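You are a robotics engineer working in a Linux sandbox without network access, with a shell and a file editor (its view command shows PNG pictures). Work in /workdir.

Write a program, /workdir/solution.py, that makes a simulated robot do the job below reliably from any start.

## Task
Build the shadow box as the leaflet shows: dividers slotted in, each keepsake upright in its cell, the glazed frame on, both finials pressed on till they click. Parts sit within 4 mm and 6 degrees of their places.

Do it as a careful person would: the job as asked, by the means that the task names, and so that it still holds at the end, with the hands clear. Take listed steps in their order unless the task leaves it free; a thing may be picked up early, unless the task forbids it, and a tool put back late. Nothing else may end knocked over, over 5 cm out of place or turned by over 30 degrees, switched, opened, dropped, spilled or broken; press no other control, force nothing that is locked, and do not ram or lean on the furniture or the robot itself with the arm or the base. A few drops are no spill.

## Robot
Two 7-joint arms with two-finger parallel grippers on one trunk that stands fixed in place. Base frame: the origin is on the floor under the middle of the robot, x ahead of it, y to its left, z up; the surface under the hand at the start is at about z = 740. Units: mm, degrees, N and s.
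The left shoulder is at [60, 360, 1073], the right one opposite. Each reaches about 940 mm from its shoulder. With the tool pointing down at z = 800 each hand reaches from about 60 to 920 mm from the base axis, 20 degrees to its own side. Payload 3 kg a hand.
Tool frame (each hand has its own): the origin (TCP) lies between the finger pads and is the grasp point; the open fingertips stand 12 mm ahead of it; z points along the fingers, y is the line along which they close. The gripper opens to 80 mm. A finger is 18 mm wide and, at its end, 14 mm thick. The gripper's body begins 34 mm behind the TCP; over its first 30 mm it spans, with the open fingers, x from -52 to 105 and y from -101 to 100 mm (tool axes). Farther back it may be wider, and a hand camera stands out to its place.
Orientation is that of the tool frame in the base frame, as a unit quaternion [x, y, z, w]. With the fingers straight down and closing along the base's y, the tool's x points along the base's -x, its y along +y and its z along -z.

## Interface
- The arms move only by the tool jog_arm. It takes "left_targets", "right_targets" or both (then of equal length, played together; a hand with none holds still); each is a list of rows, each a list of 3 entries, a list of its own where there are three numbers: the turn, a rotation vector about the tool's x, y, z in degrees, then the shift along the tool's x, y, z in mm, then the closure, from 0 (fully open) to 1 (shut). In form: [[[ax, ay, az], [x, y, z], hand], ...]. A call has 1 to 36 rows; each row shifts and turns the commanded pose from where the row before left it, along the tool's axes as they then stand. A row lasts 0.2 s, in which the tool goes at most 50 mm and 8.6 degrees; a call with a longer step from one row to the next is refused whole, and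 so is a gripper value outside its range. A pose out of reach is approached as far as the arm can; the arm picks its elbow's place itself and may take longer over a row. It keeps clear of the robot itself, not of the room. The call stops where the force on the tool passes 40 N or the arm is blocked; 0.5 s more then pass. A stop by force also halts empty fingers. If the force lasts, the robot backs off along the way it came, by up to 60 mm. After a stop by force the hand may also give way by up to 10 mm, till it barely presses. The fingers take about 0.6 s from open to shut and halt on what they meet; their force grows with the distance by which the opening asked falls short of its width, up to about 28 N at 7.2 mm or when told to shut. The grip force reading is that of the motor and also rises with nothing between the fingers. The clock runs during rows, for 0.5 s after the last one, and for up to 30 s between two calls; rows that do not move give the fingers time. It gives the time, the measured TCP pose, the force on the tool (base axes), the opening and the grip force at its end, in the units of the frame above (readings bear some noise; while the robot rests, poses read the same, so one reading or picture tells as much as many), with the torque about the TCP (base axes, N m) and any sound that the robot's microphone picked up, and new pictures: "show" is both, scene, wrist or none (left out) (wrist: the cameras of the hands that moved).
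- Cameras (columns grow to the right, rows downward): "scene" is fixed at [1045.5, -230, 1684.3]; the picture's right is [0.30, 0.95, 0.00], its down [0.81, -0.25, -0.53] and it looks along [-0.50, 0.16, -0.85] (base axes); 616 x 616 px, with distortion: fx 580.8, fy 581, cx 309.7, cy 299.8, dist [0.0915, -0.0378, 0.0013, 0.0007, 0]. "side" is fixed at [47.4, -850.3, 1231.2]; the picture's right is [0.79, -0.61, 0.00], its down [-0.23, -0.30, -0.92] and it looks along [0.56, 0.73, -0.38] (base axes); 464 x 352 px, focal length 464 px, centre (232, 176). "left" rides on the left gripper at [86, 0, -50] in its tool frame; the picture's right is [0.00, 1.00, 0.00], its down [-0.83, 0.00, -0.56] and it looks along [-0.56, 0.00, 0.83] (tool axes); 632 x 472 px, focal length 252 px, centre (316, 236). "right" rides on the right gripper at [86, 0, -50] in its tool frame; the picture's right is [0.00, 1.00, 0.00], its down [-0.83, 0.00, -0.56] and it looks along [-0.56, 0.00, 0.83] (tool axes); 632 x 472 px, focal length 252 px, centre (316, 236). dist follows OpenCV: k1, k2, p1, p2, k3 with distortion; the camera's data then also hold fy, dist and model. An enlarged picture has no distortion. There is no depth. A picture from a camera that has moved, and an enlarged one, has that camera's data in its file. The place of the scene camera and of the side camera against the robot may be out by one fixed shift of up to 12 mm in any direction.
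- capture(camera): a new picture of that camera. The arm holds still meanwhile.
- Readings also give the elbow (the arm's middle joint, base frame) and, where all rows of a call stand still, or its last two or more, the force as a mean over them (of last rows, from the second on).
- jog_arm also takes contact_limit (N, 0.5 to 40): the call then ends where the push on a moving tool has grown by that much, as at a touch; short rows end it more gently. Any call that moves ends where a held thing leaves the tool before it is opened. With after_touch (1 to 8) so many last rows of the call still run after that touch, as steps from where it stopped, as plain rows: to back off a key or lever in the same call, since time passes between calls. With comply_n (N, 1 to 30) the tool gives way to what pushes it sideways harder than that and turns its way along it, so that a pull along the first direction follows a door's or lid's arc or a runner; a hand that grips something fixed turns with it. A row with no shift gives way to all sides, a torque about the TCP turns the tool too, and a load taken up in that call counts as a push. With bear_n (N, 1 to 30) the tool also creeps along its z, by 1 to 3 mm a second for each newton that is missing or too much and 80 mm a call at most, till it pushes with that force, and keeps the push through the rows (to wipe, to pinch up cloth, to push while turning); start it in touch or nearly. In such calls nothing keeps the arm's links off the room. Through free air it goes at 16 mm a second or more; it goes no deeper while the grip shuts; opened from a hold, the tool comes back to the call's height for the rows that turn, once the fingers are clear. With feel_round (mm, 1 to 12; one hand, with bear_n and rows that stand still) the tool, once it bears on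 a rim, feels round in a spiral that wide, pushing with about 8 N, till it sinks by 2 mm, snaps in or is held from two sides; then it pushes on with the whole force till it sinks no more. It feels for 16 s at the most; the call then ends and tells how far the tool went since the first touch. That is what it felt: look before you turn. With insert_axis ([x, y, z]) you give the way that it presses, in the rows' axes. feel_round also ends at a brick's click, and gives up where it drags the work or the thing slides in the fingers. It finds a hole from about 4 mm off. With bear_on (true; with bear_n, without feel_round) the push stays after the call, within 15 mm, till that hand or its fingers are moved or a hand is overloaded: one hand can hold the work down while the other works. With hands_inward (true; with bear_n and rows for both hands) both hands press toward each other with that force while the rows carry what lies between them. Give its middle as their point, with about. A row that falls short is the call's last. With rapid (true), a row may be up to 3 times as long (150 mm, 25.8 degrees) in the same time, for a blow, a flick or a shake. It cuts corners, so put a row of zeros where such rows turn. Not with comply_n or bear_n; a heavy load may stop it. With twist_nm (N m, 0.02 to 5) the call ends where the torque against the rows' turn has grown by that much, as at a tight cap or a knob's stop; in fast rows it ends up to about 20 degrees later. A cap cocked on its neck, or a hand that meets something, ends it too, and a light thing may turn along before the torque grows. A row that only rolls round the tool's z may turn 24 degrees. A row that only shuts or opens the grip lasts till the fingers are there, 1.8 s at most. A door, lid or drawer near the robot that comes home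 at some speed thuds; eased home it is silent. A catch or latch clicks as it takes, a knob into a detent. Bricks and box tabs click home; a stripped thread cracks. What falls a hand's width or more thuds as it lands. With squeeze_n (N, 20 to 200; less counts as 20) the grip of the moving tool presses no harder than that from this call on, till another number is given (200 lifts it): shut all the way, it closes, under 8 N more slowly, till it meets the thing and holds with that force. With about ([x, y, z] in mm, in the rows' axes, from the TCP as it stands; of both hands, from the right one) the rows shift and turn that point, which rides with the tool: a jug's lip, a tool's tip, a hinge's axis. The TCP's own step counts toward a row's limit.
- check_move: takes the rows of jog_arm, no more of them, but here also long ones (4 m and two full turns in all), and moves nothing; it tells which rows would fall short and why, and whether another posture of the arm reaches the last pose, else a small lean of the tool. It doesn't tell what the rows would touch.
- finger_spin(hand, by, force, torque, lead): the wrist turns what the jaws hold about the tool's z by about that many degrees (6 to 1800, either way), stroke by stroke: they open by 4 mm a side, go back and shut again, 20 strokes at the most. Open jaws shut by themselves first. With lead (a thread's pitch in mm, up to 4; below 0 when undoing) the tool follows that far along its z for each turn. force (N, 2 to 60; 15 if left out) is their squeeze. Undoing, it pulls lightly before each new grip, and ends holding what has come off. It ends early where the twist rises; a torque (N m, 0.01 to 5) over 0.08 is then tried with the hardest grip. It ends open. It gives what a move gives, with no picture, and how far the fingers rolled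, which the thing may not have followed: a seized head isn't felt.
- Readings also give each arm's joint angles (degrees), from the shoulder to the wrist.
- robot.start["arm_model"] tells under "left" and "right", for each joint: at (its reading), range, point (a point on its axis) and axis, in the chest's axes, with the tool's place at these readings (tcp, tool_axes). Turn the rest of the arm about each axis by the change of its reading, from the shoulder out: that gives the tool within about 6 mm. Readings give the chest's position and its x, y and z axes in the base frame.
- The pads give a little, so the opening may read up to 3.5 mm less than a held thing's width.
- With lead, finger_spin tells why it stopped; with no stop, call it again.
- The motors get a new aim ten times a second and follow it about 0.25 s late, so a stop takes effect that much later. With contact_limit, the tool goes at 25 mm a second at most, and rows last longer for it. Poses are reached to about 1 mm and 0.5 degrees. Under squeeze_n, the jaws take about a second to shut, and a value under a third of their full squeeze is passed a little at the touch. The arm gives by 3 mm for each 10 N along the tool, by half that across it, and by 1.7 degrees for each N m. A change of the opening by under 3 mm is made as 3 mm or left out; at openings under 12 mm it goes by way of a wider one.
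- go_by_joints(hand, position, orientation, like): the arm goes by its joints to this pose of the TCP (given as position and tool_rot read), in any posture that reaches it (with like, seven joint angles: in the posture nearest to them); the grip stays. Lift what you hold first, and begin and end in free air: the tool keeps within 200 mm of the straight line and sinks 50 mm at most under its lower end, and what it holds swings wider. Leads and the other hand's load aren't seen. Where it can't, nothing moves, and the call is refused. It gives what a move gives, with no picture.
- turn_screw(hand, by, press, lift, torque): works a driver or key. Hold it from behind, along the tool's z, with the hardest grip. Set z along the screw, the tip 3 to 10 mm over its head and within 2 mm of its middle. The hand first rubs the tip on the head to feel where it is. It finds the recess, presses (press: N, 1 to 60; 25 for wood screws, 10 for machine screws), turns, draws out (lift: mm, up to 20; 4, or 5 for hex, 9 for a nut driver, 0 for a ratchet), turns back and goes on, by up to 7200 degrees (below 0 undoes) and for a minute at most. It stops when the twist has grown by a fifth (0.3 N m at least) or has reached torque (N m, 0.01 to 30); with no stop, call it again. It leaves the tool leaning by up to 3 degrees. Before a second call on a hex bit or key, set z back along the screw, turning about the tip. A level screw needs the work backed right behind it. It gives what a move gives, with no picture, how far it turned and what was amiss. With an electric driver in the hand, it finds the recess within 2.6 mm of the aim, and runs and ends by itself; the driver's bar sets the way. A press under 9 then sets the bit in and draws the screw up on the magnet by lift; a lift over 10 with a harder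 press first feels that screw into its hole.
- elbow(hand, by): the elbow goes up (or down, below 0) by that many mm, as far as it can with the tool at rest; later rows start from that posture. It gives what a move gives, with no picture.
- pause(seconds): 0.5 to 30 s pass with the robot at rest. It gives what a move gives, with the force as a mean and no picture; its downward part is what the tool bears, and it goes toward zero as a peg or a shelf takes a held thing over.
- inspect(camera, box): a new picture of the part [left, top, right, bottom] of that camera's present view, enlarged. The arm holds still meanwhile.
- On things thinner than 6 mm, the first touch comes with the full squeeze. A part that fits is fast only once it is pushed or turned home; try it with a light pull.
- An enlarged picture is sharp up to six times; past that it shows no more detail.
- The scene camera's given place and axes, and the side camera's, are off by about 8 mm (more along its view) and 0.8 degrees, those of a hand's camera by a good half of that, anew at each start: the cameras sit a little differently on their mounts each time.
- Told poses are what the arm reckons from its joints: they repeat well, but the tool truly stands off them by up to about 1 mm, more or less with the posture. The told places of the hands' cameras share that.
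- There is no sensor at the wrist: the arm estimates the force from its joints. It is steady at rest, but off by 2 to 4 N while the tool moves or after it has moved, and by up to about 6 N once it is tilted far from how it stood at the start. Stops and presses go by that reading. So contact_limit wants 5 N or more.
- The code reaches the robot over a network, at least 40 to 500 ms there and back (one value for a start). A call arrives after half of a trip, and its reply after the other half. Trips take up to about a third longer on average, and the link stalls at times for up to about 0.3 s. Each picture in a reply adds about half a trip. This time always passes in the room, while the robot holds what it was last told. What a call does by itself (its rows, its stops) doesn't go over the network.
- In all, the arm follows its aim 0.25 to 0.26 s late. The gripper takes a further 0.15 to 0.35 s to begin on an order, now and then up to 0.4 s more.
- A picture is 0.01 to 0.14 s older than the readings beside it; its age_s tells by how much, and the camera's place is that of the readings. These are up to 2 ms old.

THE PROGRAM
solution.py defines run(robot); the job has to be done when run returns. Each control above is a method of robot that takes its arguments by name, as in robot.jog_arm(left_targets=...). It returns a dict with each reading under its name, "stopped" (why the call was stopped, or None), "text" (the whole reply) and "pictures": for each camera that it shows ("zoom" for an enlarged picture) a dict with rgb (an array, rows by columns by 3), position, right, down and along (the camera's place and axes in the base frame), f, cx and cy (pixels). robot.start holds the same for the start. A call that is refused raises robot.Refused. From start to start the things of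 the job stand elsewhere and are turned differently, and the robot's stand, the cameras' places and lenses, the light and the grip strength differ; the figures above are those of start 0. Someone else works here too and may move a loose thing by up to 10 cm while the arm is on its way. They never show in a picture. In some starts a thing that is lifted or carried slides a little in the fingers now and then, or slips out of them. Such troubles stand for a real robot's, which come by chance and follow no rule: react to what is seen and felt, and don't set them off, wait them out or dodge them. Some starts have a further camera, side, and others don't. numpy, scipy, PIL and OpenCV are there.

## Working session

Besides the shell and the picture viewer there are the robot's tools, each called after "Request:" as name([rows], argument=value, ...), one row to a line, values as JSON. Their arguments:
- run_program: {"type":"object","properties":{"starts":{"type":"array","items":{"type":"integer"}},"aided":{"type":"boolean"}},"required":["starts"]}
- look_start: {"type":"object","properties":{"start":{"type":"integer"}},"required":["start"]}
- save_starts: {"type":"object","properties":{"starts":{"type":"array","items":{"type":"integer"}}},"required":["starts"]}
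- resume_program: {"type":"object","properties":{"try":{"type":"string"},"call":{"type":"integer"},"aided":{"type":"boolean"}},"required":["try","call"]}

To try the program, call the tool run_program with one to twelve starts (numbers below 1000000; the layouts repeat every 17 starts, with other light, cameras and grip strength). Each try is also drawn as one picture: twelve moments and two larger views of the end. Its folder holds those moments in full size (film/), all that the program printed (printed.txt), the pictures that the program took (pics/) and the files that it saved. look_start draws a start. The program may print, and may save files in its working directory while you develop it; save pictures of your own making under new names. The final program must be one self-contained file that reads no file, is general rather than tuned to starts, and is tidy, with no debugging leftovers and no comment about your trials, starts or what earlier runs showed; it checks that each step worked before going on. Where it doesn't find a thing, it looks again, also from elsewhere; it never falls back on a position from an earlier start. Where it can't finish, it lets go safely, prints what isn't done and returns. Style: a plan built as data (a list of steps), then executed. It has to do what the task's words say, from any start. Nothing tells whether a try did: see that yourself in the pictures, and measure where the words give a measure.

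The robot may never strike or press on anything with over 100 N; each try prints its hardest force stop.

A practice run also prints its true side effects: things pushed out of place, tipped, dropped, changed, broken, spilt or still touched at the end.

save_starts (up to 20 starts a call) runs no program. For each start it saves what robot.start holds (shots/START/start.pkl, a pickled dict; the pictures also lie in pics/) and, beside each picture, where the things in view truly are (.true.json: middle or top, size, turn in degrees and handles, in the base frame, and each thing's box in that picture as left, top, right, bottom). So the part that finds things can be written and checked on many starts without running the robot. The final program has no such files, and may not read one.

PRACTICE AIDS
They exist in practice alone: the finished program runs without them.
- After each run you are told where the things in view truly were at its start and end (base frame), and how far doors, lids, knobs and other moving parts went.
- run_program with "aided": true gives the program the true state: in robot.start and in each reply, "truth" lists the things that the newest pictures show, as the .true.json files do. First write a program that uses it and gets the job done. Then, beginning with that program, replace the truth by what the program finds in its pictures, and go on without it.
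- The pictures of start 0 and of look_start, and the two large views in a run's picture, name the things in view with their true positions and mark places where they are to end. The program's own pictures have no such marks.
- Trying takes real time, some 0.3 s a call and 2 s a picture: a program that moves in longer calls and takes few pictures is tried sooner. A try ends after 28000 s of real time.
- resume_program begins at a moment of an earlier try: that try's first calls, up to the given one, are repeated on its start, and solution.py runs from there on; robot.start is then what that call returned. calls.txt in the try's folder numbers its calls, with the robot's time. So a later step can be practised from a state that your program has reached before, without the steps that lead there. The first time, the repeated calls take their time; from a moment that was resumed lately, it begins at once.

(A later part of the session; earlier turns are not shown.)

Request:
run_program(starts=[257,258,259,260,261,262,263,264,265,266,267,268])

```text
start 257: the program ran to its end; ended at 1390 s after 799 calls; force stops 0; side effects: none; picture: runs/082_start257/film.png
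truly, at the start (base frame, mm): shadow box case middle [599.0, 0.0, 774.0], turned -90.0 degrees; long teal divider middle [594.0, 270.0, 766.0], turned -90.0 degrees; short yellow divider middle [662.0, 270.0, 766.0], turned -90.0 degrees; long teal divider middle [628.0, 270.0, 766.0], turned -90.0 degrees; short yellow divider middle [696.0, 270.0, 766.0], turned -90.0 degrees; red cotton reel middle [404.0, -351.0, 760.0], turned -147.0 degrees; white watch face middle [506.0, 202.0, 753.0], turned 19.0 degrees; tiny green ink bottle middle [416.0, -81.0, 760.0], turned 164.0 degrees; orange toadstool middle [456.0, 298.0, 761.0], turned -46.0 degrees; pink cast rose middle [375.0, 9.0, 753.0], turned 77.0 degrees; blue thimble middle [372.0, 206.0, 751.0], turned -144.0 degrees; gold cog middle [440.0, 70.0, 754.0], turned -90.0 degrees; purple china knob middle [468.0, -182.0, 759.0], turned -120.0 degrees; small brown nest middle [373.0, 139.0, 756.0], turned -34.0 degrees; glazed gold frame middle [610.0, -275.0, 754.0], turned -90.0 degrees; black finial middle [437.0, -275.0, 756.0], turned 143.0 degrees
truly, at the end (base frame, mm): shadow box case middle [599.0, 0.0, 774.0], turned -89.0 degrees; long teal divider middle [560.0, 0.0, 767.0], turned -89.0 degrees; short yellow divider middle [589.0, -34.0, 767.0], turned 1.0 degrees; long teal divider middle [618.0, 0.0, 767.0], turned -90.0 degrees; short yellow divider middle [588.0, 32.0, 767.0], turned 1.0 degrees; red cotton reel middle [646.0, 66.0, 766.0], turned -146.0 degrees; white watch face middle [647.0, 1.0, 759.0], turned 19.0 degrees; tiny green ink bottle middle [648.0, -66.0, 766.0], turned 165.0 degrees; orange toadstool middle [589.0, 66.0, 767.0], turned -81.0 degrees; pink cast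 rose middle [588.0, 0.0, 763.0], turned 40.0 degrees; blue thimble middle [590.0, -66.0, 765.0], turned -178.0 degrees; gold cog middle [531.0, 65.0, 760.0], turned -89.0 degrees; purple china knob middle [530.0, -1.0, 765.0], turned -155.0 degrees; small brown nest middle [531.0, -66.0, 766.0], turned -31.0 degrees; glazed gold frame middle [589.0, 0.0, 788.0], turned -89.0 degrees; black finial middle [588.0, 103.0, 803.0], turned 145.0 degrees

start 258: the program ran to its end; ended at 1664 s after 824 calls; force stops 0; side effects: none; picture: runs/082_start258/film.png
truly, at the start (base frame, mm): shadow box case middle [639.0, -80.0, 774.0], turned 179.0 degrees; long teal divider middle [644.0, 220.0, 766.0], turned -90.0 degrees; short yellow divider middle [712.0, 220.0, 766.0], turned -90.0 degrees; long teal divider middle [678.0, 220.0, 766.0], turned -90.0 degrees; short yellow divider middle [746.0, 220.0, 766.0], turned -90.0 degrees; red cotton reel middle [438.0, -140.0, 760.0], turned -33.0 degrees; white watch face middle [504.0, 171.0, 753.0], turned 36.0 degrees; tiny green ink bottle middle [567.0, 186.0, 760.0], turned 102.0 degrees; orange toadstool middle [493.0, 250.0, 761.0], turned 81.0 degrees; pink cast rose middle [490.0, -190.0, 757.0], turned -90.0 degrees; blue thimble middle [516.0, 348.0, 759.0], turned 118.0 degrees; gold cog middle [508.0, -270.0, 754.0], turned 134.0 degrees; purple china knob middle [477.0, 9.0, 759.0], turned -134.0 degrees; small brown nest middle [442.0, 187.0, 760.0], turned -21.0 degrees; glazed gold frame middle [674.0, -404.0, 754.0], turned 174.0 degrees; black finial middle [452.0, -73.0, 756.0], turned 163.0 degrees
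truly, at the end (base frame, mm): shadow box case middle [640.0, -80.0, 774.0], turned 180.0 degrees; long teal divider middle [640.0, -100.0, 767.0], turned 0.0 degrees; short yellow divider middle [606.0, -70.0, 767.0], turned -90.0 degrees; long teal divider middle [640.0, -42.0, 767.0], turned 0.0 degrees; short yellow divider middle [673.0, -71.0, 767.0], turned -90.0 degrees; red cotton reel middle [704.0, -129.0, 766.0], turned 21.0 degrees; white watch face middle [638.0, -129.0, 759.0], turned -18.0 degrees; tiny green ink bottle middle [573.0, -129.0, 766.0], turned 103.0 degrees; orange toadstool middle [705.0, -70.0, 767.0], turned 39.0 degrees; pink cast rose middle [638.0, -73.0, 763.0], turned -36.0 degrees; blue thimble middle [573.0, -70.0, 765.0], turned 64.0 degrees; gold cog middle [704.0, -11.0, 760.0], turned -173.0 degrees; purple china knob middle [639.0, -12.0, 765.0], turned 172.0 degrees; small brown nest middle [573.0, -13.0, 766.0], turned -20.0 degrees; glazed gold frame middle [640.0, -70.0, 788.0], turned -180.0 degrees; black finial middle [537.0, -70.0, 803.0], turned 166.0 degrees

start 259: the program ran to its end; ended at 3033 s after 2133 calls; force stops 0; side effects: none; picture: runs/082_start259/film.png
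truly, at the start (base frame, mm): shadow box case middle [500.0, -50.0, 774.0], turned -90.0 degrees; long teal divider middle [494.0, 220.0, 766.0], turned -90.0 degrees; short yellow divider middle [562.0, 220.0, 766.0], turned -90.0 degrees; long teal divider middle [528.0, 220.0, 766.0], turned -90.0 degrees; short yellow divider middle [596.0, 220.0, 766.0], turned -90.0 degrees; red cotton reel middle [314.0, 121.0, 760.0], turned 121.0 degrees; white watch face middle [385.0, 247.0, 753.0], turned -166.0 degrees; tiny green ink bottle middle [319.0, 229.0, 760.0], turned 132.0 degrees; orange toadstool middle [368.0, 383.0, 757.0], turned 82.0 degrees; pink cast rose middle [264.0, -344.0, 749.0], turned 91.0 degrees; blue thimble middle [343.0, -57.0, 759.0], turned 101.0 degrees; gold cog middle [422.0, 149.0, 754.0], turned -81.0 degrees; purple china knob middle [322.0, -110.0, 759.0], turned -85.0 degrees; small brown nest middle [321.0, 311.0, 760.0], turned -105.0 degrees; glazed gold frame middle [510.0, -325.0, 754.0], turned -90.0 degrees; black finial middle [327.0, -193.0, 756.0], turned -31.0 degrees
truly, at the end (base frame, mm): shadow box case middle [499.0, -48.0, 774.0], turned -90.0 degrees; long teal divider middle [461.0, -48.0, 767.0], turned -90.0 degrees; short yellow divider middle [489.0, -81.0, 767.0], turned 0.0 degrees; long teal divider middle [519.0, -49.0, 767.0], turned -90.0 degrees; short yellow divider middle [490.0, -16.0, 767.0], turned 0.0 degrees; red cotton reel middle [548.0, 18.0, 766.0], turned 120.0 degrees; white watch face middle [548.0, -49.0, 759.0], turned -167.0 degrees; tiny green ink bottle middle [546.0, -115.0, 766.0], turned 139.0 degrees; orange toadstool middle [368.0, 383.0, 757.0], turned 82.0 degrees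; pink cast rose middle [488.0, -48.0, 763.0], turned 55.0 degrees; blue thimble middle [489.0, -114.0, 765.0], turned 137.0 degrees; gold cog middle [422.0, 149.0, 754.0], turned -81.0 degrees; purple china knob middle [322.0, -110.0, 759.0], turned -85.0 degrees; small brown nest middle [321.0, 311.0, 760.0], turned -105.0 degrees; glazed gold frame middle [510.0, -325.0, 754.0], turned -90.0 degrees; black finial middle [327.0, -193.0, 756.0], turned -31.0 degrees
Stopped: the toadstool was not found. Not done: stand in the toadstool at (-66, 0); stand in the nest at (66, -58); stand in the china knob at (0, -58); stand in the cog at (-66, -58); lay on the glazed frame at (0, 0); press on the finial at (103, 0); press on the finial at (-103, 0)

start 260: the program ran to its end; ended at 1647 s after 877 calls; force stops 0; side effects: none; picture: runs/082_start260/film.png
truly, at the start (base frame, mm): shadow box case middle [500.0, -50.0, 774.0], turned -90.0 degrees; long teal divider middle [494.0, 220.0, 766.0], turned -90.0 degrees; short yellow divider middle [562.0, 220.0, 766.0], turned -90.0 degrees; long teal divider middle [528.0, 220.0, 766.0], turned -90.0 degrees; short yellow divider middle [596.0, 220.0, 766.0], turned -90.0 degrees; red cotton reel middle [355.0, 113.0, 760.0], turned 80.0 degrees; white watch face middle [318.0, -64.0, 753.0], turned 73.0 degrees; tiny green ink bottle middle [288.0, 88.0, 760.0], turned -112.0 degrees; orange toadstool middle [454.0, 322.0, 761.0], turned 59.0 degrees; pink cast rose middle [278.0, -152.0, 754.0], turned 103.0 degrees; blue thimble middle [366.0, 316.0, 759.0], turned 175.0 degrees; gold cog middle [305.0, -309.0, 754.0], turned 174.0 degrees; purple china knob middle [315.0, 255.0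, 759.0], turned 65.0 degrees; small brown nest middle [300.0, 175.0, 760.0], turned -56.0 degrees; glazed gold frame middle [510.0, -325.0, 754.0], turned -90.0 degrees; black finial middle [277.0, 30.0, 748.0], turned -25.0 degrees
truly, at the end (base frame, mm): shadow box case middle [496.0, -50.0, 774.0], turned -89.0 degrees; long teal divider middle [457.0, -51.0, 767.0], turned -89.0 degrees; short yellow divider middle [486.0, -83.0, 767.0], turned 1.0 degrees; long teal divider middle [515.0, -49.0, 767.0], turned -89.0 degrees; short yellow divider middle [485.0, -17.0, 767.0], turned 1.0 degrees; red cotton reel middle [546.0, 16.0, 766.0], turned 81.0 degrees; white watch face middle [546.0, -50.0, 759.0], turned 70.0 degrees; tiny green ink bottle middle [547.0, -116.0, 766.0], turned -112.0 degrees; orange toadstool middle [485.0, 16.0, 767.0], turned 24.0 degrees; pink cast rose middle [488.0, -49.0, 763.0], turned 71.0 degrees; blue thimble middle [488.0, -116.0, 765.0], turned 137.0 degrees; gold cog middle [428.0, 15.0, 760.0], turned 15.0 degrees; purple china knob middle [429.0, -52.0, 765.0], turned 30.0 degrees; small brown nest middle [433.0, -118.0, 766.0], turned -55.0 degrees; glazed gold frame middle [487.0, -49.0, 788.0], turned -89.0 degrees; black finial middle [484.0, 53.0, 803.0], turned -22.0 degrees

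start 261: the program ran to its end; ended at 1600 s after 970 calls; force stops 0; side effects: none; picture: runs/082_start261/film.png
truly, at the start (base frame, mm): shadow box case middle [500.0, -50.0, 774.0], turned -90.0 degrees; long teal divider middle [494.0, 220.0, 766.0], turned -90.0 degrees; short yellow divider middle [562.0, 220.0, 766.0], turned -90.0 degrees; long teal divider middle [528.0, 220.0, 766.0], turned -90.0 degrees; short yellow divider middle [596.0, 220.0, 766.0], turned -90.0 degrees; red cotton reel middle [315.0, -377.0, 760.0], turned 155.0 degrees; white watch face middle [455.0, 380.0, 750.0], turned -46.0 degrees; tiny green ink bottle middle [254.0, 222.0, 752.0], turned -26.0 degrees; orange toadstool middle [348.0, 338.0, 761.0], turned 159.0 degrees; pink cast rose middle [277.0, -116.0, 753.0], turned 162.0 degrees; blue thimble middle [577.0, 89.0, 759.0], turned 42.0 degrees; gold cog middle [318.0, -38.0, 754.0], turned 88.0 degrees; purple china knob middle [310.0, 124.0, 759.0], turned -148.0 degrees; small brown nest middle [367.0, 222.0, 760.0], turned -79.0 degrees; glazed gold frame middle [510.0, -325.0, 754.0], turned -90.0 degrees; black finial middle [368.0, -141.0, 756.0], turned -93.0 degrees
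truly, at the end (base frame, mm): shadow box case middle [498.0, -48.0, 774.0], turned -90.0 degrees; long teal divider middle [459.0, -48.0, 767.0], turned -90.0 degrees; short yellow divider middle [488.0, -82.0, 767.0], turned 0.0 degrees; long teal divider middle [517.0, -48.0, 767.0], turned -90.0 degrees; short yellow divider middle [488.0, -15.0, 767.0], turned 0.0 degrees; red cotton reel middle [545.0, 18.0, 766.0], turned 156.0 degrees; white watch face middle [545.0, -48.0, 759.0], turned 21.0 degrees; tiny green ink bottle middle [546.0, -115.0, 766.0], turned 15.0 degrees; orange toadstool middle [488.0, 18.0, 767.0], turned 128.0 degrees; pink cast rose middle [488.0, -49.0, 763.0], turned 129.0 degrees; blue thimble middle [488.0, -114.0, 765.0], turned 51.0 degrees; gold cog middle [429.0, 17.0, 760.0], turned 88.0 degrees; purple china knob middle [429.0, -49.0, 765.0], turned 176.0 degrees; small brown nest middle [431.0, -114.0, 766.0], turned -79.0 degrees; glazed gold frame middle [488.0, -48.0, 788.0], turned -90.0 degrees; black finial middle [489.0, -151.0, 803.0], turned -94.0 degrees

start 262: the program ran to its end; ended at 1704 s after 974 calls; force stops 0; side effects: none; picture: runs/082_start262/film.png
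truly, at the start (base frame, mm): shadow box case middle [600.0, 0.0, 774.0], turned -90.0 degrees; long teal divider middle [594.0, 270.0, 766.0], turned -90.0 degrees; short yellow divider middle [662.0, 270.0, 766.0], turned -90.0 degrees; long teal divider middle [628.0, 270.0, 766.0], turned -90.0 degrees; short yellow divider middle [696.0, 270.0, 766.0], turned -90.0 degrees; red cotton reel middle [370.0, 57.0, 756.0], turned -87.0 degrees; white watch face middle [380.0, 293.0, 752.0], turned 73.0 degrees; tiny green ink bottle middle [418.0, 224.0, 760.0], turned -128.0 degrees; orange toadstool middle [433.0, 172.0, 761.0], turned 165.0 degrees; pink cast rose middle [386.0, -335.0, 757.0], turned 98.0 degrees; blue thimble middle [581.0, 446.0, 749.0], turned -1.0 degrees; gold cog middle [646.0, -167.0, 754.0], turned 123.0 degrees; purple china knob middle [510.0, -146.0, 759.0], turned -110.0 degrees; small brown nest middle [523.0, 155.0, 760.0], turned -88.0 degrees; glazed gold frame middle [649.0, -356.0, 754.0], turned -158.0 degrees; black finial middle [427.0, -181.0, 756.0], turned -141.0 degrees
truly, at the end (base frame, mm): shadow box case middle [602.0, 2.0, 774.0], turned -88.0 degrees; long teal divider middle [564.0, 0.0, 767.0], turned -88.0 degrees; short yellow divider middle [594.0, -32.0, 767.0], turned 2.0 degrees; long teal divider middle [621.0, 3.0, 767.0], turned -87.0 degrees; short yellow divider middle [591.0, 35.0, 767.0], turned 2.0 degrees; red cotton reel middle [648.0, 69.0, 766.0], turned -85.0 degrees; white watch face middle [651.0, 3.0, 759.0], turned 107.0 degrees; tiny green ink bottle middle [653.0, -63.0, 766.0], turned -131.0 degrees; orange toadstool middle [589.0, 68.0, 767.0], turned 131.0 degrees; pink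 cast rose middle [592.0, 0.0, 763.0], turned 66.0 degrees; blue thimble middle [594.0, -67.0, 765.0], turned 86.0 degrees; gold cog middle [532.0, 64.0, 760.0], turned 125.0 degrees; purple china knob middle [534.0, -2.0, 765.0], turned -125.0 degrees; small brown nest middle [537.0, -67.0, 766.0], turned -86.0 degrees; glazed gold frame middle [593.0, 1.0, 788.0], turned -87.0 degrees; black finial middle [588.0, 104.0, 803.0], turned -138.0 degrees

start 263: the program ran to its end; ended at 2067 s after 966 calls; force stops 0; side effects: none; picture: runs/082_start263/film.png
truly, at the start (base frame, mm): shadow box case middle [650.0, -50.0, 774.0], turned -90.0 degrees; long teal divider middle [644.0, 220.0, 766.0], turned -90.0 degrees; short yellow divider middle [712.0, 220.0, 766.0], turned -90.0 degrees; long teal divider middle [678.0, 220.0, 766.0], turned -90.0 degrees; short yellow divider middle [746.0, 220.0, 766.0], turned -90.0 degrees; red cotton reel middle [426.0, 29.0, 758.0], turned -137.0 degrees; white watch face middle [541.0, 235.0, 753.0], turned 14.0 degrees; tiny green ink bottle middle [466.0, 187.0, 760.0], turned -132.0 degrees; orange toadstool middle [497.0, 108.0, 761.0], turned -108.0 degrees; pink cast rose middle [436.0, -288.0, 757.0], turned -119.0 degrees; blue thimble middle [457.0, 273.0, 759.0], turned -120.0 degrees; gold cog middle [419.0, -114.0, 750.0], turned 152.0 degrees; purple china knob middle [447.0, -52.0, 759.0], turned -89.0 degrees; small brown nest middle [493.0, 326.0, 760.0], turned 117.0 degrees; glazed gold frame middle [638.0, -349.0, 754.0], turned -4.0 degrees; black finial middle [425.0, -336.0, 748.0], turned 60.0 degrees
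truly, at the end (base frame, mm): shadow box case middle [648.0, -52.0, 774.0], turned -91.0 degrees; long teal divider middle [609.0, -51.0, 767.0], turned -90.0 degrees; short yellow divider middle [639.0, -85.0, 767.0], turned -1.0 degrees; long teal divider middle [668.0, -52.0, 767.0], turned -91.0 degrees; short yellow divider middle [638.0, -18.0, 767.0], turned -1.0 degrees; red cotton reel middle [697.0, 13.0, 766.0], turned -124.0 degrees; white watch face middle [696.0, -53.0, 759.0], turned 13.0 degrees; tiny green ink bottle middle [695.0, -119.0, 766.0], turned -133.0 degrees; orange toadstool middle [639.0, 15.0, 767.0], turned -73.0 degrees; pink cast rose middle [638.0, -53.0, 763.0], turned -73.0 degrees; blue thimble middle [636.0, -117.0, 765.0], turned -84.0 degrees; gold cog middle [581.0, 14.0, 760.0], turned 156.0 degrees; purple china knob middle [579.0, -52.0, 765.0], turned -46.0 degrees; small brown nest middle [579.0, -116.0, 766.0], turned 116.0 degrees; glazed gold frame middle [639.0, -52.0, 788.0], turned 89.0 degrees; black finial middle [637.0, -154.0, 803.0], turned 62.0 degrees

start 264: the program did not end by itself; ended at 1158 s after 732 calls; force stops 0; side effects: none; picture: runs/082_start264/film.png
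truly, at the start (base frame, mm): shadow box case middle [650.0, 0.0, 774.0], turned -90.0 degrees; long teal divider middle [644.0, 270.0, 766.0], turned -90.0 degrees; short yellow divider middle [712.0, 270.0, 766.0], turned -90.0 degrees; long teal divider middle [678.0, 270.0, 766.0], turned -90.0 degrees; short yellow divider middle [746.0, 270.0, 766.0], turned -90.0 degrees; red cotton reel middle [490.0, -70.0, 760.0], turned -90.0 degrees; white watch face middle [501.0, 303.0, 753.0], turned 93.0 degrees; tiny green ink bottle middle [540.0, 395.0, 760.0], turned 80.0 degrees; orange toadstool middle [659.0, 403.0, 761.0], turned 79.0 degrees; pink cast rose middle [420.0, -25.0, 749.0], turned 149.0 degrees; blue thimble middle [422.0, 164.0, 751.0], turned -88.0 degrees; gold cog middle [444.0, 62.0, 754.0], turned 139.0 degrees; purple china knob middle [463.0, -167.0, 759.0], turned 104.0 degrees; small brown nest middle [481.0, 200.0, 760.0], turned 103.0 degrees; glazed gold frame middle [660.0, -275.0, 754.0], turned -90.0 degrees; black finial middle [613.0, -130.0, 756.0], turned 179.0 degrees
truly, at the end (base frame, mm): shadow box case middle [648.0, -1.0, 774.0], turned -91.0 degrees; long teal divider middle [668.0, -1.0, 767.0], turned -91.0 degrees; short yellow divider middle [638.0, -34.0, 767.0], turned -1.0 degrees; long teal divider middle [610.0, 0.0, 767.0], turned -91.0 degrees; short yellow divider middle [639.0, 33.0, 767.0], turned -1.0 degrees; red cotton reel middle [698.0, 64.0, 766.0], turned -92.0 degrees; white watch face middle [698.0, -2.0, 759.0], turned 91.0 degrees; tiny green ink bottle middle [696.0, -68.0, 766.0], turned 78.0 degrees; orange toadstool middle [640.0, 65.0, 767.0], turned 104.0 degrees; pink cast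 rose middle [638.0, 0.0, 763.0], turned -176.0 degrees; blue thimble middle [636.0, -66.0, 765.0], turned -53.0 degrees; gold cog middle [581.0, 66.0, 760.0], turned 138.0 degrees; purple china knob middle [580.0, 1.0, 765.0], turned 139.0 degrees; small brown nest middle [578.0, -66.0, 766.0], turned 101.0 degrees; glazed gold frame middle [637.0, 1.0, 788.0], turned -91.0 degrees; black finial middle [613.0, -130.0, 756.0], turned 179.0 degrees

start 265: the program ran to its end; ended at 1291 s after 804 calls; force stops 0; side effects: none; picture: runs/082_start265/film.png
truly, at the start (base frame, mm): shadow box case middle [549.0, 0.0, 774.0], turned -90.0 degrees; long teal divider middle [544.0, 270.0, 766.0], turned -90.0 degrees; short yellow divider middle [612.0, 270.0, 766.0], turned -90.0 degrees; long teal divider middle [578.0, 270.0, 766.0], turned -90.0 degrees; short yellow divider middle [646.0, 270.0, 766.0], turned -90.0 degrees; red cotton reel middle [324.0, -238.0, 757.0], turned 108.0 degrees; white watch face middle [426.0, 231.0, 753.0], turned -76.0 degrees; tiny green ink bottle middle [398.0, 411.0, 760.0], turned -159.0 degrees; orange toadstool middle [405.0, 299.0, 761.0], turned 177.0 degrees; pink cast rose middle [414.0, -343.0, 757.0], turned -35.0 degrees; blue thimble middle [453.0, 360.0, 759.0], turned 41.0 degrees; gold cog middle [325.0, 46.0, 751.0], turned -32.0 degrees; purple china knob middle [408.0, 159.0, 759.0], turned -41.0 degrees; small brown nest middle [343.0, 301.0, 760.0], turned -34.0 degrees; glazed gold frame middle [560.0, -275.0, 754.0], turned -90.0 degrees; black finial middle [349.0, -327.0, 756.0], turned 26.0 degrees
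truly, at the end (base frame, mm): shadow box case middle [551.0, 2.0, 774.0], turned -89.0 degrees; long teal divider middle [513.0, 2.0, 767.0], turned -90.0 degrees; short yellow divider middle [542.0, -32.0, 767.0], turned 1.0 degrees; long teal divider middle [571.0, 2.0, 767.0], turned -89.0 degrees; short yellow divider middle [542.0, 36.0, 767.0], turned 1.0 degrees; red cotton reel middle [600.0, 68.0, 766.0], turned 108.0 degrees; white watch face middle [600.0, 3.0, 759.0], turned -75.0 degrees; tiny green ink bottle middle [601.0, -64.0, 766.0], turned -159.0 degrees; orange toadstool middle [541.0, 69.0, 767.0], turned 141.0 degrees; pink cast rose middle [541.0, 3.0, 763.0], turned -73.0 degrees; blue thimble middle [541.0, -63.0, 765.0], turned 5.0 degrees; gold cog middle [483.0, 67.0, 760.0], turned -28.0 degrees; purple china knob middle [483.0, 1.0, 765.0], turned -76.0 degrees; small brown nest middle [484.0, -65.0, 766.0], turned -34.0 degrees; glazed gold frame middle [541.0, 1.0, 788.0], turned -89.0 degrees; black finial middle [541.0, 105.0, 803.0], turned 25.0 degrees

start 266: the program ran to its end; ended at 1431 s after 797 calls; force stops 0; side effects: none; picture: runs/082_start266/film.png
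truly, at the start (base frame, mm): shadow box case middle [550.0, -50.0, 774.0], turned -90.0 degrees; long teal divider middle [544.0, 220.0, 766.0], turned -90.0 degrees; short yellow divider middle [612.0, 220.0, 766.0], turned -90.0 degrees; long teal divider middle [578.0, 220.0, 766.0], turned -90.0 degrees; short yellow divider middle [646.0, 220.0, 766.0], turned -90.0 degrees; red cotton reel middle [325.0, -267.0, 757.0], turned 97.0 degrees; white watch face middle [361.0, 153.0, 753.0], turned -153.0 degrees; tiny green ink bottle middle [391.0, -1.0, 760.0], turned -13.0 degrees; orange toadstool middle [521.0, 353.0, 761.0], turned -159.0 degrees; pink cast rose middle [343.0, -53.0, 757.0], turned -156.0 degrees; blue thimble middle [387.0, 284.0, 759.0], turned -58.0 degrees; gold cog middle [447.0, 169.0, 754.0], turned 52.0 degrees; purple china knob middle [337.0, 47.0, 759.0], turned 90.0 degrees; small brown nest middle [437.0, 336.0, 760.0], turned 109.0 degrees; glazed gold frame middle [560.0, -325.0, 754.0], turned -90.0 degrees; black finial middle [372.0, -147.0, 756.0], turned 91.0 degrees
truly, at the end (base frame, mm): shadow box case middle [550.0, -52.0, 774.0], turned -90.0 degrees; long teal divider middle [511.0, -51.0, 767.0], turned -90.0 degrees; short yellow divider middle [541.0, -85.0, 767.0], turned 0.0 degrees; long teal divider middle [570.0, -52.0, 767.0], turned -90.0 degrees; short yellow divider middle [540.0, -18.0, 767.0], turned 0.0 degrees; red cotton reel middle [598.0, 13.0, 766.0], turned 80.0 degrees; white watch face middle [599.0, -52.0, 759.0], turned -153.0 degrees; tiny green ink bottle middle [598.0, -118.0, 766.0], turned -13.0 degrees; orange toadstool middle [540.0, 14.0, 767.0], turned -124.0 degrees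; pink cast rose middle [540.0, -53.0, 763.0], turned -121.0 degrees; blue thimble middle [540.0, -118.0, 765.0], turned -22.0 degrees; gold cog middle [483.0, 15.0, 760.0], turned 52.0 degrees; purple china knob middle [482.0, -52.0, 765.0], turned 126.0 degrees; small brown nest middle [481.0, -118.0, 766.0], turned 109.0 degrees; glazed gold frame middle [540.0, -50.0, 788.0], turned -90.0 degrees; black finial middle [540.0, -155.0, 803.0], turned 93.0 degrees

start 267: the program ran to its end; ended at 1255 s after 776 calls; force stops 0; side effects: none; picture: runs/082_start267/film.png
truly, at the start (base frame, mm): shadow box case middle [499.0, 0.0, 774.0], turned -90.0 degrees; long teal divider middle [494.0, 270.0, 766.0], turned -90.0 degrees; short yellow divider middle [562.0, 270.0, 766.0], turned -90.0 degrees; long teal divider middle [528.0, 270.0, 766.0], turned -90.0 degrees; short yellow divider middle [596.0, 270.0, 766.0], turned -90.0 degrees; red cotton reel middle [287.0, 45.0, 760.0], turned -84.0 degrees; white watch face middle [310.0, 122.0, 753.0], turned -96.0 degrees; tiny green ink bottle middle [507.0, 431.0, 756.0], turned 13.0 degrees; orange toadstool middle [373.0, 396.0, 761.0], turned 35.0 degrees; pink cast rose middle [308.0, -95.0, 757.0], turned -170.0 degrees; blue thimble middle [318.0, 263.0, 759.0], turned 176.0 degrees; gold cog middle [357.0, 314.0, 754.0], turned -165.0 degrees; purple china knob middle [411.0, 183.0, 759.0], turned -5.0 degrees; small brown nest middle [569.0, 403.0, 760.0], turned 20.0 degrees; glazed gold frame middle [510.0, -275.0, 754.0], turned -90.0 degrees; black finial middle [355.0, 0.0, 756.0], turned 108.0 degrees
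truly, at the end (base frame, mm): shadow box case middle [500.0, -3.0, 774.0], turned -89.0 degrees; long teal divider middle [461.0, -4.0, 767.0], turned -89.0 degrees; short yellow divider middle [490.0, -37.0, 767.0], turned 1.0 degrees; long teal divider middle [519.0, -2.0, 767.0], turned -89.0 degrees; short yellow divider middle [489.0, 31.0, 767.0], turned 1.0 degrees; red cotton reel middle [547.0, 64.0, 766.0], turned -83.0 degrees; white watch face middle [548.0, -2.0, 759.0], turned -95.0 degrees; tiny green ink bottle middle [549.0, -68.0, 766.0], turned 90.0 degrees; orange toadstool middle [489.0, 64.0, 767.0], turned 0.0 degrees; pink cast rose middle [490.0, -3.0, 763.0], turned 153.0 degrees; blue thimble middle [490.0, -69.0, 765.0], turned -165.0 degrees; gold cog middle [431.0, 61.0, 760.0], turned -162.0 degrees; purple china knob middle [431.0, -4.0, 765.0], turned -40.0 degrees; small brown nest middle [433.0, -69.0, 766.0], turned 22.0 degrees; glazed gold frame middle [490.0, -4.0, 788.0], turned -89.0 degrees; black finial middle [493.0, -106.0, 803.0], turned 108.0 degrees

start 268: the program ran to its end; ended at 1420 s after 869 calls; force stops 0; side effects: none; picture: runs/082_start268/film.png
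truly, at the start (base frame, mm): shadow box case middle [699.0, 0.0, 774.0], turned -90.0 degrees; long teal divider middle [694.0, 270.0, 766.0], turned -90.0 degrees; short yellow divider middle [762.0, 270.0, 766.0], turned -90.0 degrees; long teal divider middle [728.0, 270.0, 766.0], turned -90.0 degrees; short yellow divider middle [796.0, 270.0, 766.0], turned -90.0 degrees; red cotton reel middle [476.0, -135.0, 758.0], turned 108.0 degrees; white watch face middle [616.0, 162.0, 753.0], turned 162.0 degrees; tiny green ink bottle middle [577.0, 325.0, 760.0], turned -152.0 degrees; orange toadstool middle [638.0, 351.0, 761.0], turned 25.0 degrees; pink cast rose middle [476.0, -227.0, 753.0], turned 171.0 degrees; blue thimble middle [731.0, 412.0, 759.0], turned -4.0 degrees; gold cog middle [630.0, 244.0, 754.0], turned -176.0 degrees; purple china knob middle [640.0, -215.0, 759.0], turned -176.0 degrees; small brown nest middle [473.0, 111.0, 756.0], turned -85.0 degrees; glazed gold frame middle [717.0, -370.0, 754.0], turned 14.0 degrees; black finial middle [471.0, -46.0, 748.0], turned -2.0 degrees
truly, at the end (base frame, mm): shadow box case middle [694.0, 1.0, 774.0], turned -90.0 degrees; long teal divider middle [656.0, 1.0, 767.0], turned -90.0 degrees; short yellow divider middle [684.0, -32.0, 767.0], turned 0.0 degrees; long teal divider middle [713.0, 1.0, 767.0], turned -90.0 degrees; short yellow divider middle [685.0, 35.0, 767.0], turned 0.0 degrees; red cotton reel middle [741.0, 67.0, 766.0], turned 109.0 degrees; white watch face middle [743.0, 1.0, 759.0], turned 162.0 degrees; tiny green ink bottle middle [743.0, -64.0, 766.0], turned -152.0 degrees; orange toadstool middle [683.0, 66.0, 767.0], turned -12.0 degrees; pink cast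 rose middle [683.0, 1.0, 763.0], turned -169.0 degrees; blue thimble middle [684.0, -64.0, 765.0], turned -39.0 degrees; gold cog middle [627.0, 68.0, 760.0], turned -175.0 degrees; purple china knob middle [626.0, 2.0, 765.0], turned 148.0 degrees; small brown nest middle [627.0, -65.0, 766.0], turned -83.0 degrees; glazed gold frame middle [685.0, 2.0, 788.0], turned 90.0 degrees; black finial middle [684.0, -102.0, 803.0], turned -8.0 degrees
```

```bash
cd /workdir; ls runs/082_start264; cat runs/082_start264/printed.txt | tail -30; tail -12 runs/082_start264/calls.txt | cut -c1-220; ls runs/082_start264/pics | tail -8; free -g; dmesg 2>/dev/null | tail -5
```

```text
calls.txt
film
film.png
pics
printed.txt
solution.py
721 1140.8 s jog_arm
722 1141.6 s jog_arm
723 1143.0 s jog_arm
724 1144.4 s jog_arm
725 1146.6 s jog_arm
726 1147.8 s jog_arm
727 1149.6 s jog_arm
728 1149.6 s check_move
729 1154.2 s jog_arm
730 1154.3 s inspect
731 1156.7 s jog_arm
732 1157.7 s inspect
766_zoom.json
766_zoom.png
773_right.json
773_right.png
787_zoom.json
787_zoom.png
789_zoom.json
789_zoom.png
               total        used        free      shared  buff/cache   available
Mem:               3           0           3           0           0           3
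Swap:              0           0           0
```

```bash
cd /workdir; cat src/p3_vision.py src/p4_round.py src/p5_search.py
```

```text
# ---------------------------------------------------------------- pictures


def ramp(values, zero, one):
    return np.clip((values - zero) / (one - zero), 0, 1)


def fill_hull(image, pixels, value):
    hull = cv2.convexHull(np.clip(pixels * 16, -1e6, 1e6).round().astype(np.int32))
    cv2.fillConvexPoly(image, hull, value, shift=4)


class View:
    """A picture of a hand's camera, together with where that hand stood."""

    def __init__(self, picture, arm):
        self.arm, self.tool, self.opening, self.load = arm, arm.measured, arm.opening, arm.load_hulls()
        u, _, v = np.linalg.svd(np.stack([picture[k] for k in ('right', 'down', 'along')], 1))
        self.told, self.joint_axes = Pose(picture['position'], u @ v), arm.joint_axes()
        self.f = picture['f']
        self.centre = np.array([picture['cx'], picture['cy']]) - 0.5
        self.raw = cv2.GaussianBlur(picture['rgb'].astype(np.float32), (0, 0), 0.7)
        self.size = np.array(self.raw.shape[1::-1])

    def corrected(self, mount, zeros):
        """The camera's pose if it sits so on the hand, and errors of the joints' zeros skew the hand so."""
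        skew = turn(zeros @ self.joint_axes)
        return Pose(self.tool.p - skew @ self.tool.p, skew) @ self.told @ mount

    @property
    def camera(self):
        return self.corrected(self.arm.mount, self.arm.zeros)

    @property
    def rgb(self):
        """The picture with the mat's colour made grey; what is overexposed stays white."""
        return np.minimum(self.raw * self.arm.white_balance, 255 * self.arm.white_balance.min())

    def project(self, points, camera=None):
        seen = (camera or self.camera).inverse(points)
        return seen[..., :2] / np.maximum(seen[..., 2:], 1.0) * self.f + self.centre

    def sample(self, image, pixels):
        """The image's values at these pixels; NaN outside it."""
        rows = pixels.reshape(len(pixels), -1, 2).astype(np.float32)
        values = cv2.remap(image.astype(np.float32), rows, None, cv2.INTER_LINEAR, borderValue=(np.nan,) * 4)
        return values.reshape(pixels.shape[:-1] + image.shape[2:])

    def clear_of(self, hulls=()):
        """1 where neither the gripper nor one of these convex bodies is in the way, else NaN."""
        clear = np.ones(self.raw.shape[:2], np.float32)
        inner = self.opening / 2 - 1
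        fingers = [[*corners((-10, 10), (side * inner, side * (inner + 17)), (-6, 13)),
                    *corners((-13, 13), (side * (inner + 8), side * (inner + 52)), (-36,))]
                   for side in (-1, 1)]
        palm = corners((-52, 24), (-101, 101), (-34, -40))
        for hull in [*map(self.tool, fingers), self.tool(palm), *self.load, *hulls]:
            if self.camera.inverse(hull)[:, 2].max() > 1:
                fill_hull(clear, self.project(hull), np.nan)
        return clear

    def colours(self, distance):
        """Each pixel's chroma (two numbers) and log2 brightness against the 40 mm or so round it."""
        rgb = self.rgb
        top = rgb.max(2)
        shrink = min(1.0, distance / self.f / 4)
        small = cv2.resize(np.minimum(top, 255), None, fx=shrink, fy=shrink, interpolation=cv2.INTER_AREA)
        around = cv2.resize(cv2.medianBlur(small.astype(np.uint8), 21).astype(np.float32), tuple(self.size))
        hue = np.radians(cv2.cvtColor(rgb, cv2.COLOR_RGB2HSV)[..., 0])
        chroma = (top - rgb.min(2)) / (top + 8)
        return np.dstack([chroma * np.cos(hue), chroma * np.sin(hue), np.log2((top + 4) / (around + 4))])


# ---------------------------------------------------------------- straight-edged things


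def box_edges(kind, eye):
    """The edges that bound a box and its hollow as seen from `eye`: (start, end, outward)."""
    edges = []
    for shape, sense in ((kind.outside, 1), (kind.inside, -1)):
        if not shape:
            continue
        half, low, high = np.array([*shape[:2], 0]), shape[2], shape[3]
        facing = {(axis, side): eye[axis] * side > half[axis] for axis in (0, 1) for side in SIDES}
        for (axis, side), faces_eye in facing.items():
            out, along = np.eye(3)[axis] * side, np.eye(3)[1 - axis] * half * 0.87
            middle = out * half + Z * (low if faces_eye == (sense > 0) else high)
            edges.append((middle - along, middle + along, out * sense))
        for x, y in itertools.product(SIDES, SIDES):
            if sense > 0 and high - low > 20 and facing[0, x] != facing[1, y]:
                corner = half * (x, y, 0)
                edges.append((corner + Z * (low + 3), corner + Z * (high - 3), np.array([x, y, 0])))
    return edges


class EdgePoints:
    """Points of a model's edges, each with the pixel where a view shows that edge.
    With `place`, the model is built into the thing whose pose is given."""

    def __init__(self, view, kind, pose, reach, place=Pose()):
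        edges = box_edges(kind, (pose @ place).inverse(view.camera.p))
        start, end, outward = (np.array(part)[:, None] for part in zip(*edges))
        start, end, outward = place(start), place(end), outward @ place.R.T
        points = start + (end - start) * np.linspace(0, 1, 30)[:, None]
        pixels = view.project(pose(points))
        along = view.project(pose(points + (end - start) * 1e-3)) - pixels
        normals = along[..., ::-1] * (-1, 1) / (np.linalg.norm(along, axis=2, keepdims=True) + 1e-9)
        normals *= np.sign(((view.project(pose(points + outward)) - pixels) * normals).sum(2))[..., None]
        scale = view.f / np.linalg.norm(pose(points) - view.camera.p, axis=2)
        steps = np.linspace(-1, 1, 41) * np.maximum(reach * scale, 2.5)[..., None]
        rays = pixels[:, :, None] + normals[:, :, None] * steps[..., None]
        width = np.maximum(steps[..., 1:2, None] - steps[..., :1, None], 0.75) * normals[:, :, None]
        image = view.rgb * view.clear_of()[..., None]
        before, after = view.sample(image, rays - width), view.sample(image, rays + width)
        change = np.nan_to_num(before - after)
        fall = change @ kind.tint if reach > 2 else np.linalg.norm(change, axis=3) / 1.7
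        light = np.nan_to_num(before + after).mean(3) / 2
        contrast = fall / (light + 25)
        votes = uniform_filter1d(np.minimum(contrast, 0.6), 9 if reach > 2 else 3, axis=1)
        best = np.clip(votes.argmax(2), 1, 39)[..., None]
        near = np.abs(np.arange(41) - best) * (steps[..., 1:2] - steps[..., :1]) <= 1.6
        weights = (np.maximum(fall, 0) * light) ** 2 * near + 1e-9
        offsets = (weights * steps).sum(2) / weights.sum(2)
        self.visible = np.isfinite(view.sample(image, pixels)[..., 0])
        found = self.visible & (np.take_along_axis(contrast, best, 2)[..., 0] > 0.025)
        self.view, self.points, self.normals = view, points[found], normals[found]
        self.pixels = (pixels + normals * offsets[..., None])[found]
        self.scale = scale[found]

    def errors(self, pose, camera=None):
        """By how many mm each point misses its edge."""
        gap = self.view.project(pose(self.points), camera) - self.pixels
        return (gap * self.normals).sum(1) / self.scale


def least_squares(errors, start, leeway, tolerance):
    """Robust Gauss-Newton; `leeway` is how far each number is expected to lie from zero."""
    x, leeway = np.array(start, float), np.array(leeway, float)
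    for _ in range(5):
        r = errors(x)
        J = np.stack([(errors(x + step) - r) / 1e-3 for step in np.eye(len(x)) * 1e-3], 1)
        weighted = J.T / (1 + (r / tolerance) ** 2) ** 2 / 8
        x -= np.linalg.solve(weighted @ J + np.diag(leeway ** -2), weighted @ r + x / leeway ** 2)
    return x


def narrowing(reach):
    return [r for r in (36, 22, 14, 9, 5, 3) if r <= reach] + [1.8, 1.2, 1.2]


def agreement(found, errors, tolerance=0.6):
    """The share of the visible edge points that lie where the model has them."""
    return (np.abs(errors) < tolerance).sum() / max(sum(f.visible.sum() for f in found), 30)


def rough_agreement(kind, pose, views):
    """The same with room for a camera's errors: it tells a true fit from a chance one, not a good from a fair."""
    found = [EdgePoints(view, kind, pose, 1.8) for view in views]
    return agreement(found, np.concatenate([f.errors(pose) for f in found]), 1.3)


def best_fit(fits):
    return max(fits, key=lambda fit: fit[1])


def fit_edges(kind, pose, views, reach, leeway=(20, 20, 0.01, 0.01, 0.01, 10), guides=()):
    """The pose near this one that lays the kind's edges on those in the views, and how well.
    Guides are (kind, place) of things built into it, which keep the first steps from going astray."""
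    change = np.zeros(6)
    for span in narrowing(reach):
        models = [(kind, Pose()), *(guides if span > 2 else ())]
        found = [EdgePoints(view, model, pose.nudged(change), span, place) for view in views for model, place in models]

        def errors(x):
            return np.concatenate([f.errors(pose.nudged(x)) for f in found])

        change = least_squares(errors, change, leeway, span / 2.5)
    return pose.nudged(change), agreement(found, errors(change))


def calibrate(arm, case, views):
    """From views of the empty case: its pose, how well that fits, the camera's mount and the joints' zeros."""
    def unpack(numbers):
        return case.at_height(MAT_Z).nudged(numbers[:6]), Pose().nudged(numbers[6:12]), numbers[12:]

    def errors(numbers):
        pose, mount, zeros = unpack(numbers)
        return np.concatenate([f.errors(pose, f.view.corrected(mount, zeros)) for f in found])

    x = np.zeros(19)
    for span in [36, *narrowing(36)]:
        guess, arm.mount, arm.zeros = unpack(x)
        found = [EdgePoints(view, CASE, guess, span) for view in views]
        leeway = [30, 30, 0.5, 0.01, 0.01, 10] + [4, 4, 8, 0.5, 0.5, 0.5] + [0.5 if span < 20 else 0.01] * 7
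        x = least_squares(errors, x, leeway, span / 2.5)
    pose, mount, zeros = unpack(x)
    return pose, agreement(found, errors(x)), mount, zeros


# ---------------------------------------------------------------- silhouettes


class Patch:
    """The part of a view round a thing, with each pixel's odds for each of its paints."""

    LOW, BIN, BINS = np.array([-1, -1, -3]), np.array([0.025, 0.025, 0.12]), (80, 80, 42)

    def __init__(self, view, kind, pose, reach, hulls):
        middle = pose(kind.middle)
        distance = np.linalg.norm(middle - view.camera.p)
        outline = view.project(middle + (kind.radius + reach + 6) * SPHERE)
        outline = np.clip(outline, -0.1 * view.size, 1.1 * view.size)
        self.size = 140 if isinstance(kind, Round) else 300
        self.origin, self.zoom = outline.min(0), self.size / np.maximum(np.ptp(outline, axis=0), 20)
        pixels = np.dstack(np.meshgrid(*[np.arange(self.size)] * 2)) / self.zoom + self.origin
        colours = view.sample(view.colours(distance) * view.clear_of(hulls)[..., None], pixels)
        self.seen, self.colours = np.isfinite(colours[..., 0]), np.nan_to_num(colours)
        bins = np.clip((self.colours - self.LOW) / self.BIN, 0, np.array(self.BINS) - 1).astype(int)
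        self.bins = np.ravel_multi_index(np.moveaxis(bins, 2, 0), self.BINS)
        steps = [np.linalg.norm(np.diff(colours * (3, 3, 1), axis=axis), axis=2) for axis in (0, 1)]
        steps = [np.nan_to_num(step) for step in steps]
        self.edges = [60 * np.clip(step - gaussian_filter(step, 3), 0, 0.1) for step in steps]
        self.view, self.camera, self.kind = view, view.camera, kind
        self.per_mm = view.f / distance * math.sqrt(self.zoom.prod())
        self.learn(pose, reach)

    def labels(self, pose):
        """For each pixel, the number of the thing's paint that it would show, else 0."""
        image = np.zeros((self.size, self.size), np.uint8)
        eye_height = (self.camera.p - pose.p) @ pose.R[:, 2]
        for number, points in sorted(self.kind.pieces, key=lambda piece: -abs(piece[1][:, 2].mean() - eye_height)):
            fill_hull(image, (self.view.project(pose(points), self.camera) - self.origin) * self.zoom, number)
        return image

    def density(self, where):
        counts = np.bincount(self.bins[where & self.seen], minlength=math.prod(self.BINS))
        smooth = gaussian_filter(counts.reshape(self.BINS).astype(np.float32), 1.0, truncate=3)
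        return smooth.ravel()[self.bins] / (counts.sum() + 30) / self.BIN.prod()

    def learn(self, pose, doubt):
        """Learn the colours round the thing and, once its pose is in little doubt, on it."""
        labels = self.labels(pose)
        away = cv2.distanceTransform((labels == 0).astype(np.uint8), cv2.DIST_L2, 3) / self.per_mm
        ground = self.density((away > doubt) & (away < doubt + 8)) + 0.3
        odds = [np.zeros(labels.shape)]
        for number, paint in enumerate(self.kind.paints, 1):
            density = paint.density(self.colours)
            if doubt < 2:
                core = cv2.erode((labels == number).astype(np.uint8), np.ones((5, 5))) > 0
                density = 0.3 * density + 0.7 * self.density(core)
            odds.append(np.clip(np.log((density + 0.3) / ground), -3, 3) * self.seen)
        self.odds = np.stack(odds).astype(np.float32)

    def evidence(self, pose):
        """The summed log odds, by area in mm^2, for the thing being at this pose."""
        labels = self.labels(pose)
        outline = sum(edge[np.diff(labels, axis=axis) != 0].sum() for axis, edge in enumerate(self.edges))
        return (np.take_along_axis(self.odds, labels[None], 0).sum() + outline) / self.per_mm ** 2

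    def likeness(self, pose):
        """The mean log odds where the thing would show; 0 if too little of it is in view."""
        labels = self.labels(pose)
        shown = max(((labels > 0) & self.seen).sum(), 0.5 * (self.kind.radius * self.per_mm) ** 2)
        return np.take_along_axis(self.odds, labels[None], 0).sum() / shown


def evidence(patches, pose):
    return sum(patch.evidence(pose) for patch in patches)


def climb(patches, pose, steps):
    """The best pose nearby; `steps` are first steps along x, y, z and about its own axes, 0 for none."""
    steps, kind = np.array(steps, float), patches[0].kind
    free = (np.eye(6)[:len(steps)] * steps[:, None])[steps > 0]

    def moved(x):
        change = x @ free
        R = pose.R @ turn(change[3:])
        return Pose(pose(kind.middle) + change[:3] - R @ kind.middle, R)

    simplex = np.vstack([np.zeros(len(free)), np.eye(len(free))])
    best = minimize(lambda x: -evidence(patches, moved(x)), simplex[0], method='Nelder-Mead',
                    options={'initial_simplex': simplex, 'xatol': 0.04, 'fatol': np.inf, 'maxfev': 260})
    return moved(best.x)


def fit_round(patches, pose, reach, leaning):
    """The pose of a round thing near this one, whichever way up it lies; upright in case of doubt.
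    `leaning` gives the poses near a pose in which the ground would make it lean."""
    kind = patches[0].kind

    def merit(guess):
        total = evidence(patches, guess)
        return total - 0.08 * abs(total) * (guess.tilt > 60)

    pose = climb(patches, pose, (reach / 2, reach / 2, 2, 0, 0))
    overturned = [-Z, *(turn(axis * tilt) @ Z for axis in CIRCLE[::3] for tilt in (70, 115))]
    for doubt in (1.5, 0.75):
        middle = pose(kind.middle)
        guesses = sorted((kind.lying(middle, axis) for axis in overturned), key=merit)[-3:]
        guesses += [pose, kind.lying(middle, Z), *sorted(leaning(pose), key=merit)[-2:]]
        pose = max((climb(patches, guess, (1.5, 1.5, 1.5, 15, 15)) for guess in guesses), key=merit)
        for patch in patches:
            patch.learn(pose, doubt)
    return climb(patches, pose, (0.6, 0.6, 0.6, 4, 4))


def shows_hub(view, pose):
    """Whether a watch at this pose shows its dark hub; the floor of an empty cell is as pale as its dial."""
    hub, dial = (view.sample(view.raw.mean(2), view.project(pose(Round.rings((r, WATCH.height) for r in radii))))
                 for radii in (range(5), (6, 8)))
    return hub.min() < 0.6 * np.percentile(dial, 20)


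def fit_fallen(patches, pose):
    """The pose of a box near this one, whether it stands, leans or lies."""
    kind = patches[0].kind

    def tumbled(guess, rotation):
        return guess @ Pose(kind.middle, turn(rotation)) @ Pose(-kind.middle)

    def best(guesses, steps):
        return max((climb(patches, guess, steps) for guess in guesses), key=lambda fit: evidence(patches, fit))

    pose = best([pose], (10, 10, 10, 0, 4, 4))
    for doubt in (4, 1.5):
        pose = best((tumbled(pose, rotation) for rotation in kind.tumbles), (4, 4, 4, 15, 2, 2))
        for patch in patches:
            patch.learn(pose, doubt)
    either_way = [guess for guess in (pose, tumbled(pose, X * 180)) if guess.tilt < 140]
    return best(either_way, (1.5, 1.5, 1.5, 5, 0.7, 0.7))


# ---------------------------------------------------------------- searching the table


class Map:
    """Views laid onto a horizontal grid, to look for shapes by their true size and colour."""

    def __init__(self, views, low, high, step, hulls=()):
        self.step, self.views = step, views
        axes = [np.arange(a, b, step) for a, b in zip(low[:2], high[:2])]
        self.xy = np.stack(np.meshgrid(*axes, indexing='ij'), -1)
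        self.colours = [view.colours(130) * view.clear_of(hulls)[..., None] for view in views]

    def at(self, heights):
        return np.dstack([self.xy, np.broadcast_to(heights, self.xy.shape[:2])])

    def layers(self, paint, *heights):
        """For each view, how well each cell shows the paint at all these heights; NaN if unseen."""
        layers = []
        for view, colours in zip(self.views, self.colours):
            match, layer = paint.match(colours), 1.0
            for z in heights:
                points = self.at(z)
                steep = np.linalg.norm(points - view.camera.p, axis=2) < 1.9 * (view.camera.p[2] - z)
                layer = layer * np.where(steep, view.sample(match, view.project(points)), np.nan)
            layers.append(layer)
        return np.array(layers, np.float32)

    def stencil(self, radius, yaw=0.0):
        """The coordinates, in axes turned by yaw, of the cells round a point."""
        span = np.arange(-math.ceil(radius / self.step), math.ceil(radius / self.step) + 1) * self.step
        return np.stack(np.meshgrid(span, span, indexing='ij'), -1) @ turn(Z * yaw)[:2, :2]

    @staticmethod
    def means(layers, *shapes):
        """For each shape, the layers' mean under it at each cell."""
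        count = np.isfinite(layers).sum(0)
        both = np.dstack([np.nansum(layers, 0) / np.maximum(count, 1), count > 0]).astype(np.float32)
        for shape in shapes:
            sums = cv2.filter2D(both, -1, shape / np.float32(shape.sum()), borderType=cv2.BORDER_CONSTANT)
            yield sums[..., 0] / np.maximum(sums[..., 1], 0.8)

    def peaks(self, score, count):
        for _ in range(count):
            cell = np.unravel_index(score.argmax(), score.shape)
            yield cell
            score = np.where(np.linalg.norm(self.xy - self.xy[cell], axis=2) < 25, -1, score)

    def seek_round(self, kind, ground):
        """The likeliest places of a round thing, as (score, pose), given the ground's height at each cell."""
        scores = []
        for paint, radius, height in kind.marks:
            cells = self.stencil(radius + 16)
            distance = np.linalg.norm(cells, axis=2)
            ring = (distance > radius + 5) & (distance < radius + 16)
            sectors = (ring & (cells @ way[:2] > 0.87 * distance) for way in CIRCLE[::3])
            on, *beside = self.means(self.layers(paint, ground + height), distance <= radius, *sectors)
            scores.append(on - np.sort(beside, 0)[-3:].mean(0))
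        score = (scores[0] + np.mean(scores, 0)) / 2
        return [(score[cell], Pose((*self.xy[cell], ground[cell]))) for cell in self.peaks(score, 10)]

    def seek_newcomer(self, kind, ground, earlier):
        """The same where it may be perched, going by what differs from earlier views from the same stances."""
        disc = np.linalg.norm(self.stencil(kind.radius), axis=2) < 0.8 * kind.radius
        rises, scores = range(0, 37, 6), []
        for rise in rises:
            points = self.at(ground + rise + kind.height / 2)
            new, old = (np.log([view.sample(view.rgb, view.project(points)) + 10 for view in views])
                        for views in (self.views, earlier))
            change = np.linalg.norm(new - old - np.nanmedian(new - old, (1, 2), keepdims=True), axis=3)
            scores += self.means(ramp(change, 0.1, 0.5), disc)
        score, rise = np.max(scores, 0), np.take(rises, np.argmax(scores, 0))
        return [(score[cell], Pose((*self.xy[cell], ground[cell] + rise[cell]))) for cell in self.peaks(score, 2)]

    def seek_box(self, kind, base, yaws=range(0, 180, 3)):
        """The likeliest places of a box, as (score, pose); a box looks the same turned half round."""
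        heights = (10, 24) if isinstance(kind, Divider) else (kind.height,)
        layers = self.layers(kind.paint, *(base + height for height in heights))
        band = kind.half[0] - kind.inside[0] if kind.inside else np.inf
        scores = []
        for yaw in yaws:
            along, across = np.moveaxis(kind.half - np.abs(self.stencil(np.hypot(*kind.half) + 20, yaw)), 2, 0)
            depth = np.minimum(along, across)
            flanks = [np.abs(depth - band - 22) < 8]
            if kind is not CASE:    # its outer walls and its shadow are as dark as its rim
                flanks += [(np.abs(along + 10) < 5) & (across >= 0), (np.abs(across + 10) < 5) & (along >= 0)]
            on, *beside = self.means(layers, (depth >= 0) & (depth <= band), *(f for f in flanks if f.any()))
            scores.append(on - np.max(beside, 0))
        score, best = np.max(scores, 0), np.argmax(scores, 0)
        return [(score[cell], Pose.level(*self.xy[cell], base, yaws[best[cell]])) for cell in self.peaks(score, 3)]

    def seek_fallen(self, kind):
        """The likeliest places of a divider or frame that may lie on the mat, the rack or the case."""
        heights = [MAT_Z + below for below in (0, RACK.height, CASE.height)]
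        if isinstance(kind, Divider):
            found = self.seek_box(kind, RACK_Z) + [(score, pose @ Pose((0, 13.5, 2), turn(X * 90)))
                                                   for z in heights for score, pose in self.seek_box(kind.flat, z)]
        else:
            found = [candidate for z in heights for candidate in self.seek_box(kind, z)]
        return sorted(found, key=lambda candidate: -candidate[0])
```

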